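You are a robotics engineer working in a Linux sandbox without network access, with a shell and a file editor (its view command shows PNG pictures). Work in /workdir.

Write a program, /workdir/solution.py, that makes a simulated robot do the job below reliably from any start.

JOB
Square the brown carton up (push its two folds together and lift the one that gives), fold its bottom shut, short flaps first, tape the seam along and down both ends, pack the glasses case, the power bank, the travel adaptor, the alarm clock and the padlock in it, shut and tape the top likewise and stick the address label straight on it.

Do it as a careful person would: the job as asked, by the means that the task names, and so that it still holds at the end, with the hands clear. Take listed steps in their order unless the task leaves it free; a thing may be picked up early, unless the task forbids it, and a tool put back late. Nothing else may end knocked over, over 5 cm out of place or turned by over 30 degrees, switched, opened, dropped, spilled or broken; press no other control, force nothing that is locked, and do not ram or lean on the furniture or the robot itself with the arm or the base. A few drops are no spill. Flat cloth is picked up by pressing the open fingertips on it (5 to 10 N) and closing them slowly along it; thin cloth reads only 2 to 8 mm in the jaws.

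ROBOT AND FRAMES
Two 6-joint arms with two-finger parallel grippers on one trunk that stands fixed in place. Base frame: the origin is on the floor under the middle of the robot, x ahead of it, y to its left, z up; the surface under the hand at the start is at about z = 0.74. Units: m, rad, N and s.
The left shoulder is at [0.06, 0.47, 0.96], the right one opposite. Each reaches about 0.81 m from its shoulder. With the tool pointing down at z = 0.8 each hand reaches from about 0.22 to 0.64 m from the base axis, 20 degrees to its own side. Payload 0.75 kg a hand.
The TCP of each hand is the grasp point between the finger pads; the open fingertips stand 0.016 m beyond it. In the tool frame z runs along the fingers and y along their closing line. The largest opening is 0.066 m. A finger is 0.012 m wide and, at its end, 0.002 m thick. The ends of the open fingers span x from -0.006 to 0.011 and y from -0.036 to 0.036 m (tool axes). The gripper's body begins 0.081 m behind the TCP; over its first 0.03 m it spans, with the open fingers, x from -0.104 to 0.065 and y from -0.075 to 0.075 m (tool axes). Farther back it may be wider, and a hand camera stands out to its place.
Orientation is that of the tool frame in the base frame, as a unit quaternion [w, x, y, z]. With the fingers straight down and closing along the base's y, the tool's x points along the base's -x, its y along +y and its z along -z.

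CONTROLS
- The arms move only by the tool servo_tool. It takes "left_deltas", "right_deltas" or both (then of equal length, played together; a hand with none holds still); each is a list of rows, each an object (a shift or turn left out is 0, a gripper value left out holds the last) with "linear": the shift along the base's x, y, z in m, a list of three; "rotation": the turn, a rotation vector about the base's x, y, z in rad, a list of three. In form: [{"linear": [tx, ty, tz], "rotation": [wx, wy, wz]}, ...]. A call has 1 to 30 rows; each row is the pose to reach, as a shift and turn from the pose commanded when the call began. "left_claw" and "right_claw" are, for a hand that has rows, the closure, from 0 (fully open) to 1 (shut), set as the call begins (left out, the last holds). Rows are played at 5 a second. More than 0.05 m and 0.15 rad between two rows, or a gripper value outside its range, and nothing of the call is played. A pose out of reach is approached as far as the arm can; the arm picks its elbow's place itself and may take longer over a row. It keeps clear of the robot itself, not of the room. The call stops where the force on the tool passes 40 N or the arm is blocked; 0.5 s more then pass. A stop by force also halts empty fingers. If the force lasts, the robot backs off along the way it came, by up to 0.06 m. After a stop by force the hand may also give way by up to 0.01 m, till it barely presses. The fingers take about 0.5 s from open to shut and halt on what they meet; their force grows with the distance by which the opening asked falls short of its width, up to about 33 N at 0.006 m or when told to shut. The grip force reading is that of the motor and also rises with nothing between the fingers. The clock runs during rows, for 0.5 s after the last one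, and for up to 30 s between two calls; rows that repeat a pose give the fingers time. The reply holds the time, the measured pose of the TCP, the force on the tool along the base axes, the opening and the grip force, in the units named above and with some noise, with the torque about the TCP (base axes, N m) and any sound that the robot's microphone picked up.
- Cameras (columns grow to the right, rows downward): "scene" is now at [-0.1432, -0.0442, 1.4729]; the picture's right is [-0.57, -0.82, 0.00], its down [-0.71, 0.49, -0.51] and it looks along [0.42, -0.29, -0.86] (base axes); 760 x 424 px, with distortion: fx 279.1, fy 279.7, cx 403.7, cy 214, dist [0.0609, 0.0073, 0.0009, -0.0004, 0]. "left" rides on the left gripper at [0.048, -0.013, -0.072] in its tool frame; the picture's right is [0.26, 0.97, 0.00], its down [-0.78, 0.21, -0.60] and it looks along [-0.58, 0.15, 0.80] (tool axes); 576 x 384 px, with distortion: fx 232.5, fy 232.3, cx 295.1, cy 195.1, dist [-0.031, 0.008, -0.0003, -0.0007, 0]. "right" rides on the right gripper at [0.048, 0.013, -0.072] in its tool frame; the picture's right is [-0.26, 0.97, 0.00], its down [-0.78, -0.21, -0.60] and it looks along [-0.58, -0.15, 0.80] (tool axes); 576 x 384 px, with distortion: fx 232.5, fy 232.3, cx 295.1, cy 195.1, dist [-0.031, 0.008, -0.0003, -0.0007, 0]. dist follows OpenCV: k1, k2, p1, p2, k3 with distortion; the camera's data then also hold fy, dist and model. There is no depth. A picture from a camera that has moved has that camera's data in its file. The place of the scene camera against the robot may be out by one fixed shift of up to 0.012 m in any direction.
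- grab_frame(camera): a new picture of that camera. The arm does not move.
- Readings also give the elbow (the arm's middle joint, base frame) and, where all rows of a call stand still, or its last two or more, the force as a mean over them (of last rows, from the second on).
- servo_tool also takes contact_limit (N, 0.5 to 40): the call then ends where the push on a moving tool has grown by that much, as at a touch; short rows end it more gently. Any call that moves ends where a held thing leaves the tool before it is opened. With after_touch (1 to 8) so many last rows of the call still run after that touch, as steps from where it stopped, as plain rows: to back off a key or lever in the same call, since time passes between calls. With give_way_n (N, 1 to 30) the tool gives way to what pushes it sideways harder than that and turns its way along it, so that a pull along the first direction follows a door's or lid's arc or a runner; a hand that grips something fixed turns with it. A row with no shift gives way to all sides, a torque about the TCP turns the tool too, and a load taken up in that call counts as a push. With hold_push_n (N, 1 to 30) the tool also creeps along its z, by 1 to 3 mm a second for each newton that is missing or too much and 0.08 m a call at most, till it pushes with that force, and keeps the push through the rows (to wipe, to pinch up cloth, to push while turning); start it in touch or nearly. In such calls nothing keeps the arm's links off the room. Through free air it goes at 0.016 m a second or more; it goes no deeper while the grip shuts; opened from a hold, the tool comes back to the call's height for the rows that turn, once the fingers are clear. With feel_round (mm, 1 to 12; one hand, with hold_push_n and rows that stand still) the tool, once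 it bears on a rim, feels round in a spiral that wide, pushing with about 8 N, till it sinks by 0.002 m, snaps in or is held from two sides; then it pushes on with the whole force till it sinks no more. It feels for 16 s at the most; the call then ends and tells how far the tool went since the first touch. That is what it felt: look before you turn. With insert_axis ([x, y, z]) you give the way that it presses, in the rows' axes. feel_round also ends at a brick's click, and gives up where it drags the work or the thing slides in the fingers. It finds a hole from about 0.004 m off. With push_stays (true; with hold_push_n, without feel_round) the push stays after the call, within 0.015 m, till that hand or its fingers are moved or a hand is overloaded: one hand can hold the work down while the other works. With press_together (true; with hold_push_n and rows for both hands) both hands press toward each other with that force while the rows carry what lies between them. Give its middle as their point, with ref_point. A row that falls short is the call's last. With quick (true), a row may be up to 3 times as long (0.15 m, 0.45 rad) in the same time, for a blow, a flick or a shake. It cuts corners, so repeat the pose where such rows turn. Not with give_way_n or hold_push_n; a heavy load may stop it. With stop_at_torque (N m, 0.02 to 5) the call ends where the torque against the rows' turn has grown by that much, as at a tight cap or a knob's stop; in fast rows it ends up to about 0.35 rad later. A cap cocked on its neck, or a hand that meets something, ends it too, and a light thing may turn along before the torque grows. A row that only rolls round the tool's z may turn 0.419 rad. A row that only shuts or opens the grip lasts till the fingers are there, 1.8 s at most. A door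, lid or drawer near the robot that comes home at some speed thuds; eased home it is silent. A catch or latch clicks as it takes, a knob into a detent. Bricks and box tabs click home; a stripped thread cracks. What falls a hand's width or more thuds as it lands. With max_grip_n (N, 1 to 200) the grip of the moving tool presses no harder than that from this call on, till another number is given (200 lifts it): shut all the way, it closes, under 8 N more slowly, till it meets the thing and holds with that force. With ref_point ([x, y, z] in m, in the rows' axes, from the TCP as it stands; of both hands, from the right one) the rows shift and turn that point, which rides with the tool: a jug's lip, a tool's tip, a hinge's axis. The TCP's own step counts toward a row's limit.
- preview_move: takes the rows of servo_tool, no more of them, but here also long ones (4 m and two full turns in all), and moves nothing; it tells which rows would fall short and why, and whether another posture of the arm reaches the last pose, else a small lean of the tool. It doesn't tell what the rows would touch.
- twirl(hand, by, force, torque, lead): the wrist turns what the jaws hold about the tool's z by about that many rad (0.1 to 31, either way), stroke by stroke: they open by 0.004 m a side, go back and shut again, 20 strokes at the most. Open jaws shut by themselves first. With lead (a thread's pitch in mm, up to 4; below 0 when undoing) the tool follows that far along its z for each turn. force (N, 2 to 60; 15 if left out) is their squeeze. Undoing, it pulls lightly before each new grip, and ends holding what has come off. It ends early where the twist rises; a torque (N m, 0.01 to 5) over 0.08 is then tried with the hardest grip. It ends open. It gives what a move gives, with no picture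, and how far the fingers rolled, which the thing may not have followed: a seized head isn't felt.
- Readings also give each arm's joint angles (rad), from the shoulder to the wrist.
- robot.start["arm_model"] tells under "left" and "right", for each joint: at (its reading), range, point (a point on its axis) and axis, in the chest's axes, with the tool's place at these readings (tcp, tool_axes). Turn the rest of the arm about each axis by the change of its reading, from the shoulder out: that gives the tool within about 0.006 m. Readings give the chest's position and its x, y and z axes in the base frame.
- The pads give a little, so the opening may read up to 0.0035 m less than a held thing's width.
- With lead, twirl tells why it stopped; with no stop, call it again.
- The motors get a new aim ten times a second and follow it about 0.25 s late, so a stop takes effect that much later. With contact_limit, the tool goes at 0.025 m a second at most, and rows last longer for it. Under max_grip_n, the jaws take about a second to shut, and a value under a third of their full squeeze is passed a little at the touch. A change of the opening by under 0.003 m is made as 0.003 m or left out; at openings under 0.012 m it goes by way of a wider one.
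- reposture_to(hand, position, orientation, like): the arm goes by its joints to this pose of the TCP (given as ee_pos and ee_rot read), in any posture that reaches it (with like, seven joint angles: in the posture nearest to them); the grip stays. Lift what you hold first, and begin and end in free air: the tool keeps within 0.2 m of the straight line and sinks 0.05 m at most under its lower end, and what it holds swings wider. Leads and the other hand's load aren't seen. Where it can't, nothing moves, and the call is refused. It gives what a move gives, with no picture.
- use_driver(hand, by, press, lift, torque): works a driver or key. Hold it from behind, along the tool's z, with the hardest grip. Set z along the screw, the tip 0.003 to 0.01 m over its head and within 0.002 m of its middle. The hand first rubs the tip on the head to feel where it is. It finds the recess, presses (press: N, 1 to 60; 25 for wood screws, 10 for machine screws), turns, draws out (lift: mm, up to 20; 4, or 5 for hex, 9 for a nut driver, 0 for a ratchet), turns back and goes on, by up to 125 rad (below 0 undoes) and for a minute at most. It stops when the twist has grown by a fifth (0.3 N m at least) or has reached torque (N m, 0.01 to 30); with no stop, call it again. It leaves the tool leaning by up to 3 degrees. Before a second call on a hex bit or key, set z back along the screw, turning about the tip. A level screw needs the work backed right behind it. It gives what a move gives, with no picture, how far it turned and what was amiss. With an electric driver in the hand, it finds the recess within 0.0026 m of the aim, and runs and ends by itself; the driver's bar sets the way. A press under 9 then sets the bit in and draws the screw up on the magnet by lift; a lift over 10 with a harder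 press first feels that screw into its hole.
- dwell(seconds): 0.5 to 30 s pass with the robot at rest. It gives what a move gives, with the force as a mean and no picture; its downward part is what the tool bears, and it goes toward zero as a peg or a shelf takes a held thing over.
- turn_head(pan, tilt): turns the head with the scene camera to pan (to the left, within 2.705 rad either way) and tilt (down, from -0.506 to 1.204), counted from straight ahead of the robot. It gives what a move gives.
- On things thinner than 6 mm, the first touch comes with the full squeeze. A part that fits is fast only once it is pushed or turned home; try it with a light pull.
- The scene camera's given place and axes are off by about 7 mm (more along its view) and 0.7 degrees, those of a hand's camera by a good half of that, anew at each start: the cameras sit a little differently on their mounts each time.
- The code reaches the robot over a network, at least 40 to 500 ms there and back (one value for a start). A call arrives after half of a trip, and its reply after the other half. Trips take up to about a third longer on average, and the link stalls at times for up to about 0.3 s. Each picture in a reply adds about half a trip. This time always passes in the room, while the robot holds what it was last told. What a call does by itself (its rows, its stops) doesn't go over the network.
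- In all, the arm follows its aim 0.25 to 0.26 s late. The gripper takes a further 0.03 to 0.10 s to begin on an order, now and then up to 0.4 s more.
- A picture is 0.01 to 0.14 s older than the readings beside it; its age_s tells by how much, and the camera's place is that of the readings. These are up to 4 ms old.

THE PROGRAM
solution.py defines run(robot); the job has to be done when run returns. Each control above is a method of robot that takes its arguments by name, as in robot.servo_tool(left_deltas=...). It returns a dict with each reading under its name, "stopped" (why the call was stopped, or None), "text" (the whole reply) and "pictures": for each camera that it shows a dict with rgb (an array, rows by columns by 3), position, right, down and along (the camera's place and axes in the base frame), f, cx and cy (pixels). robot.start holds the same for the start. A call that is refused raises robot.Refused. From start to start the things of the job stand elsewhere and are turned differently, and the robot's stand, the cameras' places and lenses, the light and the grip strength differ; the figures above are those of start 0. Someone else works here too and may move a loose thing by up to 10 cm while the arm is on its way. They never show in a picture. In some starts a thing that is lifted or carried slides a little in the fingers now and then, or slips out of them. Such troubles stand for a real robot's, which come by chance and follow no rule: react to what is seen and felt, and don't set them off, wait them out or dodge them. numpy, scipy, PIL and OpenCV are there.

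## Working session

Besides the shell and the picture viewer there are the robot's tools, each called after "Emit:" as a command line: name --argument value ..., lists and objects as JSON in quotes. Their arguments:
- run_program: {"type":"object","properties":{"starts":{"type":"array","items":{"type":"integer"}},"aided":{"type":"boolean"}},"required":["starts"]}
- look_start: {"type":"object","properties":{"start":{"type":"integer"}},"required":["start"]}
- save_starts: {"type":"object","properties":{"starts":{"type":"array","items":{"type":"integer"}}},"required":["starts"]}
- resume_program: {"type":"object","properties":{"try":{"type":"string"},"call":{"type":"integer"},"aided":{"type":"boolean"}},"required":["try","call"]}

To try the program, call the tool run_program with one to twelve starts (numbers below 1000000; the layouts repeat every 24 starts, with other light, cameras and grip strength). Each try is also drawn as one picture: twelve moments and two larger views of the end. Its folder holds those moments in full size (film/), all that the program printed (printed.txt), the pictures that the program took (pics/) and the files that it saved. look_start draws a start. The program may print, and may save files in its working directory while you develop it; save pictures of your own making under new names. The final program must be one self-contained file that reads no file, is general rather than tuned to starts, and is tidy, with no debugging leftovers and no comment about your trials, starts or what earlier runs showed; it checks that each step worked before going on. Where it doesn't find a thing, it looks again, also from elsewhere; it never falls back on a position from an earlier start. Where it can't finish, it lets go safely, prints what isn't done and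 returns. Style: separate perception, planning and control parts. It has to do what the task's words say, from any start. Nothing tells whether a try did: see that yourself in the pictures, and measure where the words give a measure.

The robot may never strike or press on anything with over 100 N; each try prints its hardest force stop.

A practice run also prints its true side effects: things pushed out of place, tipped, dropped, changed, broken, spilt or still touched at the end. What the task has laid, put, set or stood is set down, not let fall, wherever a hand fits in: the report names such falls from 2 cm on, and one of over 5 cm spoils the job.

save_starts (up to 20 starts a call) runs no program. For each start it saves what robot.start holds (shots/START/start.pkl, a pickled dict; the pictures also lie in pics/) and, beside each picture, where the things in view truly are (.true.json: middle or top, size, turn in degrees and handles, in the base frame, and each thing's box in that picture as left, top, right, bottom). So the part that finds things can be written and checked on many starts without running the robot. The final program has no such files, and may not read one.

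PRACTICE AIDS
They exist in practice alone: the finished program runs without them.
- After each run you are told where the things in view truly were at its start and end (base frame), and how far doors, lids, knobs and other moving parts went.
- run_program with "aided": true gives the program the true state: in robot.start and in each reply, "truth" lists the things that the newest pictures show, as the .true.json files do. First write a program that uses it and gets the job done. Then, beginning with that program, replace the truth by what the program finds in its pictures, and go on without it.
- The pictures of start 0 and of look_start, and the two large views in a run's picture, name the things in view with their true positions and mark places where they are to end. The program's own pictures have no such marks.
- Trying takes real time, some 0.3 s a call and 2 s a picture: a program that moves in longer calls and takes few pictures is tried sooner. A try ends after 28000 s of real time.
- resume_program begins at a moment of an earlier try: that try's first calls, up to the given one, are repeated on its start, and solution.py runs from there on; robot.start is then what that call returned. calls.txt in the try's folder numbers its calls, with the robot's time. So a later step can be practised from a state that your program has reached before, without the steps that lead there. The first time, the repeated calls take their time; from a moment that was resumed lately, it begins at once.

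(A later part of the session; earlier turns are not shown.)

```bash
cd /workdir; cat src/60_job.py src/62_erecting.py
```

```text
# ======================================================================== the job: getting ready, moving things

def succeeds(step, *arguments, **options):
    with suppress(Trouble):
        step(*arguments, **options)
        return True
    return False


class Preparation:
    """The first steps: look round, calibrate, and make room for the carton."""

    def __init__(self, robot):
        self.rig = Rig(robot)
        self.bench = Bench(self.rig)
        self.plan = {}                 # for each stage of the work, the stage and its site
        self.misses = dict.fromkeys(ITEMS, 0)      # how often in a row the taking of each item was begun in vain

    @property
    def carton(self):
        return self.bench.places['carton']

    def attempt(self, step, *arguments, tries=5):
        """Do a step; after trouble, let go and do it again. Every step begins by looking at how things stand."""
        for _ in range(tries):
            try:
                return step(*arguments)
            except Failure:
                raise
            except Exception as trouble:
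                print(f'{step.__name__}: {trouble}')
                self.let_go()
        raise Failure(f'{step.__name__} does not succeed')

    def repeat(self, step, *arguments):
        """Attempt a step that moves an item, for as long as it finds one to move."""
        if all(self.attempt(step, *arguments, tries=7) for _ in range(5 * len(ITEMS))):
            raise Failure('the items do not get to their places')

    def let_go(self):
        """Stop pushing, put back what the hands hold and take them clear."""
        for _ in range(4):
            succeeds(self.rig.press, left=ZERO, right=ZERO)
            free = [side for side in SIDES if succeeds(self.free_hand, side)]
            if [side for side in free if succeeds(self.park, side)] == list(SIDES):
                return
        raise Failure('the hands do not get clear')

    def park(self, side):
        self.withdraw(side)
        self.rig.reposture(side, AWAY)

    def free_hand(self, side):
        arm = self.rig.arms[side]
        if arm.opening < 0.008:
            arm.empty()
        if arm.taken:
            self.set_down(side, *arm.taken)
        else:
            self.rig.grip(side, closure_for(arm.opening + 0.013), max_grip_n=200)
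            succeeds(self.rig.back_off, side)

    def give_up(self):
        """Lower what could not be put back until it rests on something, and let go of it there."""
        for side, arm in self.rig.arms.items():
            if arm.taken:
                succeeds(self.rig.move, 0.03, contact_limit=12, **{side: shifted(arm.aim, (arm.taken[2][0] - arm.aim[0]) * Z)})
                arm.empty()
        with suppress(Failure):
            self.let_go()

    def withdraw(self, *sides):
        """Take the hands out of the scene camera's view."""
        for side in sides or SIDES:
            self.rig.travel(side, AWAY, claw=0)

    def look_round(self):
        rig, bench = self.rig, self.bench
        rig.blocks.update(unknown=Block(BASE, (0, 2), (-2, 2), (0, 0.84)), card=Block(BASE, (0.66, 2), (-2, 2), (0, 1.02)))
        for side, arm in rig.arms.items():
            rig.reposture(side, arm.posture - vec(0, 0.08, 0, 0, 0, 0))
        self.withdraw()
        for pan, tilt in ((-0.25, 0.85), (0.1, 0.95), (-0.6, 0.9), (-0.25, 0.85)):
            rig.call('turn_head', pan=pan, tilt=tilt)
            view = bench.look()
            if bench.table is None:
                bench.table = find_table(view)
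            missing = bench.survey(view)
            if not missing and pan == -0.25:
                del rig.blocks['unknown']
                return
        raise Trouble('not found: ' + ', '.join(missing))

    def calibrate(self):
        rig, bench = self.rig, self.bench
        scene = bench.look()
        bench.survey(scene)
        items = np.mean([bench.places[name].at(0, 0, TABLE_Z) for name in ITEMS], 0)
        targets = {'left': (items + self.carton.at(0, 0.1, TABLE_Z)) / 2, 'right': self.carton.at(0, 0, TABLE_Z)}
        rig.blocks['unknown'] = Block(BASE, (0, 2), (-2, 2), (0, 0.82))
        hands = {side: [] for side in SIDES}
        for side in SIDES:
            for posture in calibration_postures(rig.look(side), targets[side], bench.blocks()):
                rig.travel(side, posture)
                hands[side].append(rig.look(side))
            self.withdraw(side)
        del rig.blocks['unknown']
        if not bench.calibrate(scene, hands):
            raise Trouble('the cameras do not agree')
        bench.survey(bench.look())
        self.plan = plan_sites(bench.table, bench.fixed_blocks(), self.carton, bench.places['label'])

    def look_closer(self, side, target, facing, distances, slant=57):
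        """A hand camera's picture of a point on a surface that faces this way."""
        rig = self.rig
        rig.travel(side, viewing_postures(rig.look(side), target, facing, distances, self.bench.blocks(), slant)[0])
        view = self.bench.look(side)
        self.withdraw(side)
        return view

    def seek(self, name, view):
        """Note where a thing lies on the table. If the overview does not show it, the hands' cameras look round."""
        bench = self.bench
        for side, x, y in ((None, 0, 0), ('right', 0.55, -0.45), ('left', 0.55, 0.1), ('right', 0.4, -0.8)):
            frame = bench.refind(name, self.look_closer(side, vec(x, y, TABLE_Z), Z, (0.3, 0.45), 35) if side else view)
            if frame and self.rig.blocks['carton'].distance(frame.at(0, 0, TABLE_Z + 0.08)) > 0:
                return bench.note(name, frame)
        raise Trouble(f'the {name} is not to be seen')

    def relocate(self, *names):
        """Look for things with the arms out of the way."""
        self.withdraw()
        view = self.bench.look()
        for name in names:
            self.seek(name, view)

    def home_in(self, side, name, hold):
        """Bring a hand over an item, guided by its camera; gives the item's frame."""
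        rig, bench, frame = self.rig, self.bench, self.bench.places[name]
        symmetry = 360 / len(holds(name, True))
        rig.travel(side, frame.pose(grasping(*hold[:3], 0, 0.07)), [frame.pose(grasping(*hold))], claw=0)
        for look in range(4):
            seen = bench.find(name, bench.look(side), frame)
            if seen is None:
                raise Trouble(f'the {name} is not under the hand')
            seen = Frame(seen.x, seen.y, frame.yaw + wrap(seen.yaw - frame.yaw, symmetry))
            bench.note(name, seen)
            (distance, angle), frame = frame.gap(seen), seen
            if distance > 0.03 or angle > 35:
                raise Trouble(f'the {name} is not where it was')
            if look and distance < 0.005 and angle < 6:
                break
            rig.move(**{side: frame.pose(grasping(*hold[:3], 0, 0.055))}, claws={side: closure_for(ITEMS[name].width + 0.018)})
        return frame

    def take(self, side, name, hold):
        """Grasp an item and lift it a little."""
        rig, arm = self.rig, self.rig.arms[side]
        self.misses[name] += 1
        frame = self.home_in(side, name, hold)
        grasp = frame.pose(grasping(*hold))
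        rig.move(0.05, **{side: frame.pose(grasping(*hold, 0.04))})
        grasp = shifted(grasp, np.clip(arm.aim[0] - arm.pose[0], -0.005, 0.005) * (1, 1, 0))
        rig.move(0.05, **{side: grasp})
        if arm.pose[0][2] > grasp[0][2] + 0.014:
            raise Trouble(f'the fingers do not get down beside the {name}')
        rig.grip(side, 1, 5, max_grip_n=200)
        if not ITEMS[name].width - 0.018 < arm.opening < MAX_OPENING - 0.003:
            raise Trouble(f'the fingers missed the {name}')
        self.misses[name] = 0
        block = item_block(name, frame)
        points = frame.world(np.outer(block.centre[0] + vec(-1, 0, 1) * (block.half[0] - 0.02), X) + (TABLE_Z + 0.025) * Z)
        arm.held = np.c_[(points - grasp[0]) @ grasp[1], np.full(3, 0.025)]
        arm.taken = name, frame, grasp
        self.bench.note(name, None)
        rig.move(0.08, **{side: shifted(grasp, 0.055 * Z)})

    def release(self, side):
        arm = self.rig.arms[side]
        if arm.opening < 0.008:
            raise Trouble(f'the {arm.taken[0]} slipped out')
        self.rig.grip(side, closure_for(arm.opening + 0.016))
        arm.empty()

    def set_down(self, side, name, frame, grasp):
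        """Put what a hand holds on the table."""
        self.rig.travel(side, shifted(grasp, 0.05 * Z), [grasp], margin=0.01)
        self.rig.move(0.06, **{side: grasp})
        self.release(side)
        self.bench.note(name, frame)
        self.rig.move(0.1, **{side: shifted(grasp, 0.06 * unit(Z - grasp[1][:, 2]))})

    def carry(self, name, wanted, by_stages=True):
        """Bring an item to one of the spots that are wanted, or at least to the other hand; whether there was a way."""
        bench = self.bench
        if self.nudge(name):
            return True
        move = plan_move(name, bench.places[name], wanted, bench.in_view(), bench.table, bench.blocks(*ITEMS),
                         bench.loose_blocks(name), by_stages)
        if move:
            self.withdraw(SIDES[move.side == 'left'])
            self.take(move.side, name, move.hold)
            self.set_down(move.side, name, move.spot, move.spot.pose(grasping(*move.hold)))
        return bool(move)

    def nudge(self, name):
        """Push an item that is hard to grasp, or was missed twice, to a better place; whether that was done."""
        rig, bench = self.rig, self.bench
        frame, fixed, loose = bench.places[name], bench.blocks(*ITEMS), bench.loose_blocks(name)
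        ease = -0.4 if self.misses[name] > 1 else ease_of_taking(name, frame, fixed, loose)
        plan = ease < 0.1 and plan_push(name, frame, bench.table, fixed, loose, ease + 0.4)
        if plan:
            side, (above, start, end) = plan
            self.misses[name] = 0
            self.withdraw(SIDES[side == 'left'])
            rig.travel(side, above, [start, end], claw=1, margin=0.015)
            rig.move(0.04, **{side: [start, end]})
            rig.move(0.06, **{side: shifted(end, 0.01 * unit(start[0] - end[0]) + 0.05 * Z)})
        return bool(plan)

    def for_packing(self, name, spots, carton):
        """Which spots let the right hand take an item for packing while the carton stands open in this frame."""
        blocks = self.bench.blocks('carton', name) + [open_carton_block(carton)]
        return rate_holds('right', name, holds(name, True), spots, self.bench.table, blocks) > 0.7

    def flat_slide(self):
        return plan_flat_slide(self.carton, self.plan['square'][1], self.bench.table, self.bench.fixed_blocks())

    def make_room(self):
        """Move the items that lie where the carton or the arms will pass."""
        swept = [stage.swept(site) for stage, site in self.plan.values()]
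        swept += [np.c_[frame.world(FLAT_PRINT), np.full(len(FLAT_PRINT), 0.01)]
                  for frames, _ in self.flat_slide() for frame in frames]
        self.repeat(self.clear_next, np.concatenate(swept + [gun_stage().swept(self.bench.places['gun'])]))

    def clear_next(self, swept):
        """Move the easiest of the items that lie in the way, or that the carton would cut off; whether there was one."""
        self.relocate(*ITEMS)
        places, fixed = self.bench.places, self.bench.fixed_blocks()
        later = fixed + [open_carton_block(self.plan['pack'][1])]
        to_push = [name for name in ITEMS if ease_of_taking(name, places[name], fixed, []) < 0.1]
        swept = np.vstack([swept] + [np.r_[places[name].at(0, 0, TABLE_Z), 0.12] for name in to_push])
        in_the_way = [name for name in ITEMS if not out_of_the_way(name, places[name].numbers[None], swept)[0]
                      or ease_of_taking(name, places[name], later, []) < 0.2]
        if in_the_way and not any(self.put_aside(name, swept) for name in self.easiest_first(in_the_way)):
            raise Trouble('there is no way to move the ' + ', '.join(in_the_way))
        return bool(in_the_way)

    def put_aside(self, name, swept):
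        """Carry an item out of the way, if possible to where it can be packed from; whether there was a way."""
        by_left = rate_holds('left', name, plain_holds(name), SPOTS, self.bench.table, self.bench.blocks(name)) > 0.7
        wanted = np.maximum(3.0 * by_left, 4.0 * self.for_packing(name, SPOTS, self.plan['pack'][1]))
        wanted *= self.bench.in_view(open_carton_block(self.plan['pack'][1]))
        return self.carry(name, wanted * out_of_the_way(name, SPOTS, swept + (0, 0, 0, 0.01)))

    def easiest_first(self, names):
        """Among items that are as easy to take, those on the left come first, since the others are handed across."""
        places, fixed = self.bench.places, self.bench.blocks(*ITEMS)
        return sorted(names, key=lambda name: -places[name].y - ease_of_taking(name, places[name], fixed, self.bench.loose_blocks(name)))


# ======================================================================== the job: erecting the carton

class Erecting(Preparation):
    """From the flat carton to a square tube that stands on the flaps of its top."""

    def suits(self, stage, enough=0.5, leniency=0.0):
        """Whether the carton lies well enough for a stage of the work."""
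        stage, site = self.plan[stage]
        here, best = stage.rate(np.array([self.carton.numbers, site.numbers]), self.bench.table, self.bench.fixed_blocks(), -9)
        return here > min(enough, best - 0.3) - leniency

    def find_lying(self, shears=(2, 20, 40, 60, 80, 100, 125), slides=(0, -0.03)):
        """Look at the lying tube; gives its shear."""
        guesses = [(*self.carton.moved(u=u).numbers, shear) for shear in shears for u in slides]
        return self.bench.fit_carton(lying_carton, guesses, (0.02, 0.02, 6, 12))[0]

    def find_flat(self):
        self.withdraw()
        frame = self.bench.find('carton', self.bench.look())
        if frame is None:
            raise Trouble('the flat carton is not to be seen')
        self.bench.note('carton', frame, lying_carton(frame, 2))

    def slide_flat(self):
        """Slide the flat carton to where both hands can work on its folds."""
        rig = self.rig
        for leniency in (0, 0, 0, 0.2, 0.4, 0.6):
            self.find_flat()
            if self.suits('square', 0.7, leniency):
                return
            frames, hands = self.flat_slide()[0]
            ways = {side: [frame.pose(pose) for frame in frames] for side, pose in hands.items()}
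            for side, way in ways.items():
                rig.travel(side, shifted(way[0], 0.04 * Z), way, claw=0)
            rig.move(0.05, **{side: way[0] for side, way in ways.items()})
            rig.press(**dict.fromkeys(ways, -12 / len(ways) * Z))
            for side, way in ways.items():
                rig.arms[side].push = rig.arms[side].push + 4 / len(ways) * unit(way[-1][0] - way[0][0])
            rig.move(0.06, 0.25, **ways)
            rig.press(**dict.fromkeys(ways, ZERO))
            self.bench.note('carton', frames[-1], lying_carton(frames[-1], 2))
            rig.move(0.1, **{side: shifted(way[-1], 0.05 * Z) for side, way in ways.items()})
        raise Trouble('the flat carton does not slide into place')

    def square(self):
        """Open the tube, and bend it past square until its creases have given enough for it to stay open."""
        effort = 1.0
        for _ in range(5):
            self.withdraw()
            shear = self.find_lying()
            if shear > 80:
                return
            if shear > 50 and not self.suits('square', 0):
                self.shift(self.plan['square'][1], partial(beside_lying, shear))
            elif self.raise_fold(shear, effort):
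                self.overbend()
            else:
                effort += 0.15
        raise Trouble('the carton does not stay square')

    def raise_fold(self, shear, effort):
        """Push the folds together and lift the one that gives; whether the tube opened."""
        rig, frame = self.rig, self.carton
        steps = [(shear, np.interp(shear, *np.array(SQUARING).T[:2]), 0)] + [step for step in SQUARING if step[0] > shear + 3]
        rising = frame.poses(raising_fold(step[0]) for step in steps)
        low, outside, beside = frame.poses([at_low_fold(), at_low_fold(0.02), at_rising_fold(shear, 0.02)])
        rig.travel('right', shifted(beside, 0.04 * Z), rising, claw=1)
        rig.travel('left', shifted(outside, 0.04 * Z), [low], claw=1)
        rig.left.push = -3 * Z
        rig.move(0.05, left=outside, right=beside)
        rig.move(0.03, left=low, right=rising[0])
        for (angle, together, down), last in zip(steps, steps[:1] + steps):
            together *= effort if angle < 20 else 1
            rig.left.push, rig.right.push = -together * frame.U - 3 * Z, together * frame.U - down * Z
            rig.move(0.05, left=low, right=frame.poses(raising_fold(a) for a in np.linspace(last[0], angle, 4)[1:]))
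            if angle == 25 and self.find_lying((2, angle)) < 12:
                self.let_go()
                return False
        rig.left.push = ZERO
        rig.move(0.04, left=frame.pose(LEFT_ASIDE))
        return True

    def overbend(self):
        """Hold the tube far past square while its creases give, and let it come back slowly."""
        rig = self.rig
        self.find_lying((110, 125), (-0.03, -0.06))
        frame = self.carton
        rig.right.push = 2 * frame.U - 7 * Z
        rig.move(0.03, right=frame.poses(at_rising_fold(angle) for angle in (125, 129, 133)))
        rig.wait(20)
        rig.right.push = -2 * Z
        rig.move(0.025, right=frame.poses(at_rising_fold(angle) for angle in (130, 120, 110)))
        rig.right.push = ZERO
        rig.move(0.015, right=frame.poses([at_rising_fold(100), at_rising_fold(90), at_rising_fold(90, 0.04)]))
        rig.move(0.08, right=shifted(rig.right.aim, 0.03 * Z))
        self.bench.note('carton', frame, lying_carton(frame, 60) + lying_carton(frame, 105))

    def shift(self, goal, *holds):
        """Slide the carton to a frame between the open hands, with one of these hold(end, gap)."""
        frames = plan_slide(self.carton, goal, FOOTPRINT, self.bench.table, self.bench.fixed_blocks())
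        self.squeeze(frames, [choose_hold(holds, frames, self.bench.fixed_blocks())] * len(frames), 7)

    def squeeze(self, frames, holds, force, lift=0.0, first=None):
        """Take the carton between the open hands and carry it through frames, each with its hold(end, gap)."""
        rig, first = self.rig, first or holds[0]
        ways = {side: [frame.pose(hold(end, 0)) for frame, hold in zip(frames, holds)] for side, end in END_OF.items()}
        for side, end in END_OF.items():
            rig.travel(side, frames[0].pose(first(end, 0.035)), ways[side], claw=0)
        rig.move(0.04, **{side: frames[0].pose(first(end, 0)) for side, end in END_OF.items()})
        rig.press(**{side: lift * Z - force * end * frames[0].U for side, end in END_OF.items()})
        for number, frame in enumerate(frames):
            rig.left.push, rig.right.push = lift * Z - force * frame.U, lift * Z + force * frame.U
            rig.move(0.05, **{side: way[number] for side, way in ways.items()})
        rig.blocks['carton'].frame = self.bench.places['carton'] = frames[-1]
        rig.press(left=ZERO, right=ZERO)
        rig.move(0.04, **{side: frames[-1].pose(holds[-1](end, 0.035)) for side, end in END_OF.items()})

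    def find_tube(self):
        """Look at the open tube; gives its shear, and whether it stands on its end."""
        def shape(frame, shear, stands):
            return standing_carton(frame, HIGH_TOP, shear=shear) if stands > 0.5 else lying_carton(frame, shear)

        self.withdraw()
        guesses = [(*self.carton.numbers, *rest) for rest in ((90, 1), (100, 0), (75, 0))]
        shear, stands = self.bench.fit_carton(shape, guesses, (0.02, 0.02, 6, 12, 1e-3))
        return shear, stands > 0.5

    def tumble(self, start, goal, steps, hold, body, force, first=None):
        """Turn the carton between the open hands on its way to a frame; whether the arms had a way to."""
        rating, frames, steps = plan_turn(start, goal, steps, hold, body, self.bench.fixed_blocks())
        if rating < -0.5:
            return False
        self.squeeze(frames, [partial(hold, *step) for step in steps], force, 0.6, first)
        return True

    def stand_up(self):
        """Squeeze the square tube between the open hands and turn it onto its end."""
        for _ in range(5):
            shear, stands = self.find_tube()
            if stands:
                return
            if shear < 75:
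                self.square()
            elif not self.tumble(self.carton.moved(u=-0.12 * cos(shear)), self.plan['stand up'][1], STANDING_UP, standing_up,
                               lambda angle: TUBE_HULL @ turn(Y, -angle), 10, partial(standing_up, 0, 0.84)):
                self.shift(self.plan['square'][1].moved(u=-0.04), partial(beside_lying, shear))
        raise Trouble('the carton does not stand up')
```

```bash
cd /workdir; cat src/64_shutting.py src/66_taping.py src/90_run.py
```

```text
# ======================================================================== the job: shutting an end

# the flaps' angles (near, left, far, right): open, with the long flaps sprung halfway back, and shut
OPEN, FOLDED, SHUT = (0, 0, 0, 0), (40, 82, 40, 82), (90, 90, 90, 90)
HOLDING_DOWN = 16                      # the push that keeps all four flaps shut


class Shutting(Erecting):
    """Folds the four flaps at the carton's upper end, whose height is `top`, and keeps them held down."""

    def find_standing(self, top, *expected):
        """Look at the standing carton, whose flaps are expected at one of these sets of angles; gives the angles."""
        return self.bench.fit_carton(lambda frame, shear, *flaps: standing_carton(frame, top, flaps, shear),
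                                     [(*self.carton.numbers, 90, *flaps) for flaps in expected],
                                     (0.02, 0.02, 6, 3, 8, 8, 8, 8))[1:]

    def bring(self, stage, top, *expected):
        """Slide the standing carton to where a stage of the work can be done; gives the flaps' angles."""
        site, aim = self.plan[stage][1], None
        for leniency in (0, 0.1, 0.3, 0.6, 1.0):
            self.withdraw()
            flaps = self.find_standing(top, *expected)
            if self.suits(stage, 0.5, leniency):
                return flaps
            lag = np.clip(aim.numbers - self.carton.numbers, (-0.012, -0.012, -4), (0.012, 0.012, 4)) if aim else 0
            aim = Frame(*(site.numbers + lag))
            self.shift(aim, *(partial(beside_standing, top, lean=lean) for lean in (0, 15, -15)))
        raise Trouble('the carton does not slide into place')

    def fold_flaps(self, top, stage):
        """Fold the flaps in until they keep their order, with the short ones under the long ones."""
        for _ in range(5):
            near, left, far, right = self.bring(stage, top, OPEN, (0, 55, 0, 55), (0, 78, 40, 78), FOLDED)
            if far < 22:
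                self.fold_short_flaps(top, left, right)
                self.pin_short_flaps(top)
                self.find_standing(top, (near, 90, far, 90))
                self.fold_far_flap(top, far)
            elif near < 22:
                self.fold_near_flap(top, near)
            else:
                return
        raise Trouble('the flaps do not stay folded')

    def fold_short_flaps(self, top, *angles):
        """Fold both short flaps at once. The right one is overbent and let go, the left one stays held."""
        rig, frame = self.rig, self.carton
        runs = {side: np.linspace(first, last, 8) for side, first, last in zip(SIDES, angles, (97, 118))}
        ways = {side: frame.poses(on_short_flap(end, angle, top) for angle in runs[side]) for side, end in END_OF.items()}
        for side, end in END_OF.items():
            rig.travel(side, frame.pose(on_short_flap(end, runs[side][0], top, 0.035)), ways[side], claw=0)
        rig.move(0.05, **{side: way[0] for side, way in ways.items()})
        for number in range(1, 8):
            for side, end in END_OF.items():
                rig.arms[side].push = -6 * flap_axes(end * frame.U, runs[side][number])[1]
            rig.move(0.05, **{side: way[number] for side, way in ways.items()})
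        rig.wait(5)
        rig.right.push, rig.left.push = ZERO, -5 * Z
        rig.move(0.06, left=ways['left'][-1], right=frame.poses(
            [on_short_flap(-1, 95, top), on_short_flap(-1, 70, top), on_short_flap(-1, 70, top, 0.03),
             shifted(on_short_flap(-1, 70, top, 0.03), 0.05 * Z - 0.04 * Y)]))

    def pin_short_flaps(self, top):
        """Hold both short flaps flat with the right hand alone."""
        rig = self.rig
        self.find_standing(top, (0, 97, 0, 70))
        frame = self.carton
        rig.travel('right', frame.pose(fork(top, 0.12, -0.02)), [frame.pose(fork(top, 0))], margin=0.01)
        rig.move(0.06, right=frame.pose(fork(top, 0.04, -0.012)))
        rig.right.push = -3 * Z
        rig.move(0.03, right=frame.poses([fork(top, 0, -0.012), fork(top, 0)]))
        rig.right.push, rig.left.push = -5 * Z, ZERO
        aside = shifted(on_short_flap(1, 90, top, 0.025), 0.11 * Y)
        rig.move(0.05, left=frame.poses([on_short_flap(1, 90, top, 0.015), aside]), right=frame.pose(fork(top, -0.004)))

    def pinch(self, side, angle, top):
        """Take the left corner of the far (+1) or near (-1) flap."""
        rig, frame = self.rig, self.carton
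        rig.travel('left', frame.pose(pinching(side, angle, top, 0.165)),
                   frame.poses(pinching(side, a, top) for a in (angle, 50, 78)), claw=0.4, margin=0.015)
        rig.move(0.05, left=frame.pose(pinching(side, angle, top)))
        rig.grip('left', 1, 6, max_grip_n=20)

    def swing(self, side, angles, top, thrust):
        """Fold a pinched flap; the thrust toward its crease keeps the carton from sliding."""
        for angle in angles:
            along, out = flap_axes(side * self.carton.W, angle)
            self.rig.left.push = -6 * out - thrust * cos(angle) * along
            self.rig.move(0.03, left=self.carton.pose(pinching(side, angle, top)))

    def let_flap_go(self, side, top):
        """Let a pinched flap spring back between the open jaws, once its crease has given."""
        rig = self.rig
        rig.wait(4)
        rig.left.push = rig.left.push / 2
        rig.grip('left', 0.75, 3)
        rig.left.push = ZERO
        rig.move(0.05, left=self.carton.poses([pinching(side, 60, top), pinching(side, 45, top), pinching(side, 45, top, 0.165)]))

    def fold_far_flap(self, top, angle):
        """Fold the far flap over the short ones, which the right hand holds down until it covers them."""
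        rig = self.rig
        self.pinch(1, angle, top)
        self.swing(1, np.linspace(angle, 48, 5)[1:], top, 9)
        rig.right.push = ZERO
        rig.move(0.08, right=self.carton.poses([fork(top, 0.05), shifted(fork(top, 0.14), -0.03 * X),
                                                shifted(fork(top, 0.14, -0.12), -0.03 * X)]))
        self.swing(1, (64, 78), top, 8)
        self.let_flap_go(1, top)

    def fold_near_flap(self, top, angle):
        self.pinch(-1, angle, top)
        self.rig.press(4, left=-12 * Z)
        self.swing(-1, angle + (78 - angle) * vec(0.13, 0.28, 0.45, 0.7, 1), top, 13)
        self.let_flap_go(-1, top)

    def hold_shut(self, top, stage):
        """Press the near flap down with the right hand, then both long flaps with the left, which stays on them."""
        rig = self.rig
        near, _, far, _ = self.bring(stage, top, FOLDED)
        frame = self.carton
        rig.travel('right', frame.pose(pressing_near_flap(near, top, 0.04)), [frame.pose(pressing_near_flap(90, top))], claw=0)
        rig.move(0.05, right=frame.pose(pressing_near_flap(near, top)))
        for angle in np.linspace(near, 90, 4)[1:]:
            rig.right.push = -3 * flap_axes(-frame.W, angle)[1] - 5 * Z
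            rig.move(0.04, right=frame.pose(pressing_near_flap(angle, top)))
        rig.press(2, right=-14 * Z)
        far = self.find_standing(top, (90, 90, far, 90))[2]
        frame, way = self.carton, self.carton.poses(holding_way(top, far))
        rig.travel('left', way[0], way[1:], claw=0, margin=0.015)
        rig.move(0.05, left=way[1:3])
        for angle in np.linspace(far, 90, 4)[1:]:
            rig.left.push = -6 * flap_axes(frame.W, angle)[1] - 1.5 * Z
            rig.move(0.04, left=frame.pose(straddling(angle, top)))
        rig.press(6, left=-HOLDING_DOWN * Z)
        rig.right.push = ZERO
        rig.move(0.06, right=shifted(rig.right.aim, 0.08 * Z - 0.04 * frame.W))
        self.withdraw('right')
        self.find_standing(top, SHUT)


# ======================================================================== the job: taping an end

HAND_OVER = 9                                      # the place of the seam at which the left hand makes way for the gun
Line = namedtuple('Line', 'frame top')             # the seam, placed as the hand with the gun has to aim for it


class Taping(Shutting):
    """Tapes the seam while the left hand holds the flaps down."""

    def __init__(self, robot):
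        super().__init__(robot)
        self.gun_home = None           # where the gun was taken from, until it is seen to lie there again

    def take_gun(self):
        rig, bench, arm = self.rig, self.bench, self.rig.right
        frame = bench.find('gun', bench.look())
        if frame is None:
            raise Trouble('the tape gun is not to be seen')
        bench.note('gun', frame)
        rig.travel('right', frame.pose(at_gun(back=0.08)), [frame.pose(at_gun())], claw=0)
        rig.move(0.08, right=frame.pose(at_gun(back=0.06)))
        seen = bench.find('gun', bench.look('right'), frame)
        if seen is None or frame.gap(seen)[0] > 0.02 or frame.gap(seen)[1] > 10:
            raise Trouble('the tape gun is not where it was')
        grasp = seen.pose(at_gun())
        rig.move(0.05, right=[seen.pose(at_gun(back=0.03)), grasp])
        rig.grip('right', 1, 6, max_grip_n=200)
        if not 0.014 < arm.opening < 0.028:
            raise Trouble('the fingers missed the tape gun')
        hand = gun_in_hand(GUN_DROOP)
        arm.load, arm.held = (GUN_MASS, (GUN_CENTRE - GUN_GRIP) @ hand), gun_balls()
        arm.push_point = (ROLLER - GUN_GRIP) @ hand
        self.gun_home = self.gun_home or seen
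        arm.taken = 'gun', self.gun_home, self.gun_home.pose(at_gun(GUN_DROOP))
        bench.note('gun', None)
        rig.move(0.06, right=shifted(grasp, 0.06 * Z))

    def swing_gun(self, goal):
        """Turn the gun round where a slip would let it fall only a little way, and onto its right side."""
        for posture in plan_swing(self.rig.right.posture, goal, self.rig.gap('right')):
            self.rig.travel('right', posture, margin=0.015)

    def set_down(self, side, name, frame, grasp):
        if name == 'gun':
            self.swing_gun(grasp)
        super().set_down(side, name, frame, grasp)

    def return_gun(self):
        """See that the gun lies where it was taken from; after a slip, take it there."""
        for _ in range(3):
            self.relocate('gun')
            distance, angle = self.bench.places['gun'].gap(self.gun_home)
            if distance < 0.03 and angle < 18:
                self.gun_home = None
                return
            self.take_gun()
            self.set_down('right', *self.rig.right.taken)
        raise Trouble('the tape gun does not get back to its place')

    def sight(self, top):
        """Rest the roller on the near flap and see how it stands to the seam."""
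        rig, arm, beside = self.rig, self.rig.right, self.carton.moved(w=-0.04)
        above = beside.pose(taping(-0.1, 0.05, 15, top))
        self.swing_gun(above)
        rig.travel('right', above, self.carton.poses(taping_way(top)), margin=0.015)
        arm.push = -3.5 * Z
        rig.move(0.03, right=beside.pose(taping(-0.1, 0.01, 15, top)))
        view, (p, R) = self.bench.look(), arm.pose
        felt = p + R @ arm.push_point
        seam = find_seam(view, self.carton, top) or self.carton
        roller = find_roller(view, felt, R @ gun_in_hand(GUN_DROOP).T)
        arm.push = ZERO
        rig.move(0.06, right=beside.pose(taping(-0.1, 0.04, 15, top)))
        if roller is None:
            raise Trouble('the roller is not to be made out')
        self.bench.note('carton', seam, standing_carton(seam, top, SHUT))
        error = felt - view.on_level(view.project(roller), top + ROLLER_RADIUS)[0]
        return Line(Frame(*(seam.origin + error)[:2], seam.yaw), top + error[2])

    def roll(self, line, steps):
        """Take the roller through steps; the left hand pushes the other way, so that the carton stays."""
        rig = self.rig
        for u, height, tilt, along, up in steps:
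            rig.right.push, rig.left.push = along * line.frame.U + up * Z, rig.left.push * Z - 0.7 * along * line.frame.U
            rig.move(0.03 if along or up else 0.05, 0.4, right=line.frame.pose(taping(u, height, tilt, line.top)), left=rig.left.aim)

    def stick(self, line, place, tries):
        """Press the tape on at a place, if need be harder and a little aside; gives the line on which it took, or None."""
        for aside, harder in ((0, 1), (0, 1.35), (0.007, 1.3), (-0.007, 1.3), (0.013, 1.3), (-0.013, 1.3))[:tries]:
            trial = Line(line.frame.moved(w=aside), line.top)
            if aside:
                self.roll(trial, [place * (1, 1, 1, -0.3, -0.3)])
            self.roll(trial, [place * (1, 1, 1, harder, harder)])
            if self.rig.heard('rip'):
                return trial
        return None

    def anchor(self, top):
        """Hold the carton with the left hand on its far left corner, out of the gun's way."""
        self.rig.move(0.06, claws={'left': 0.8}, left=self.carton.poses([anchoring(top, 0.02), anchoring(top)]))
        self.rig.press(3, left=-12 * Z)

    def lay_strip(self, line, top, numbers):
        """Lay one strip of tape over these places of the seam, and cut it off."""
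        rig, taken = self.rig, []
        rig.sounds.clear()
        for number in numbers:
            if number == HAND_OVER and len(numbers) == len(SEAM):
                if not any(taken[2:]):
                    raise Trouble('the tape does not take')
                rig.press(left=ZERO)
                rig.move(0.06, left=shifted(rig.left.aim, 0.025 * Z + 0.02 * self.carton.U))
                self.anchor(top)
            self.roll(line, TAPE_LEADS.get(number, ()) if taken else tape_lead(number))
            taken_along = number in (1, len(SEAM) - 1) and taken and taken[-1]
            taken.append(self.stick(line, TAPE_PLACES[number], 2 if taken_along else 4 if sum(map(bool, taken)) > 3 else 6))
            line = taken[-1] or line
        self.roll(line, tape_cut(numbers[-1]))

    def find_bare(self, top):
        """The places of the shut carton's seam that have no tape; the right hand looks at the wall on its side."""
        frame, scene = self.carton, self.bench.look()
        hand = self.look_closer('right', frame.at(0, -HALF_U, top - 0.02), -frame.U, (0.18, 0.3))
        return [number for number in range(len(SEAM)) if not shows_tape(hand if number < 2 else scene, frame, top, number)]

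    def tape_shut(self, top, stage):
        """Hold the flaps shut and tape them, then go over whatever the pictures show bare."""
        rig = self.rig
        for passes_left in reversed(range(4)):
            self.withdraw()
            near, _, far, _ = self.find_standing(top, FOLDED, SHUT)
            sprung = min(near, far) < 75
            bare = range(len(SEAM)) if sprung else self.find_bare(top)
            if not bare:
                return
            if not passes_left:
                raise Trouble('the seam stays partly bare')
            if sprung:
                self.hold_shut(top, stage)
            else:
                self.bring(stage, top, SHUT)
                rig.travel('left', self.carton.pose(shifted(anchoring(top, 0.04), 0.04 * Y)), [self.carton.pose(anchoring(top))])
                self.anchor(top)
            self.take_gun()
            line = self.sight(top)
            for strip in np.split(bare, 1 + np.flatnonzero(np.diff(bare) > 1)):
                self.lay_strip(line, top, strip)
            rig.press(left=ZERO)
            rig.move(0.06, left=shifted(rig.left.aim, 0.04 * Z + 0.06 * self.carton.U))
            self.set_down('right', *rig.right.taken)


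# ======================================================================== the job as a whole

def job_steps(job):
    return (('find the things', job.look_round),
            ('calibrate', job.calibrate),
            ('make room', job.make_room),
            ('slide the flat carton into reach', job.slide_flat),
            ('square the carton up', job.square),
            ('stand it up', job.stand_up),
            ('fold the bottom', job.fold_flaps, HIGH_TOP, 'shut bottom'),
            ('tape the bottom', job.tape_shut, HIGH_TOP, 'tape bottom'),
            ('check the tape gun', job.return_gun),
            ('turn the carton over', job.turn_over),
            ('pack the items', job.pack),
            ('fold the top', job.fold_flaps, LOW_TOP, 'shut top'),
            ('tape the top', job.tape_shut, LOW_TOP, 'tape top'),
            ('stick the label on', job.stick_label),
            ('put the tape gun back', job.return_gun))


def run(robot):
    job = Labelling(robot)
    steps = job_steps(job)
    for number, (_, *step) in enumerate(steps):
        try:
            job.attempt(*step)
        except Exception:
            job.give_up()
            print('Not done: ' + ', '.join(what for what, *_ in steps[number:]))
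            return
    print('Done.')
```

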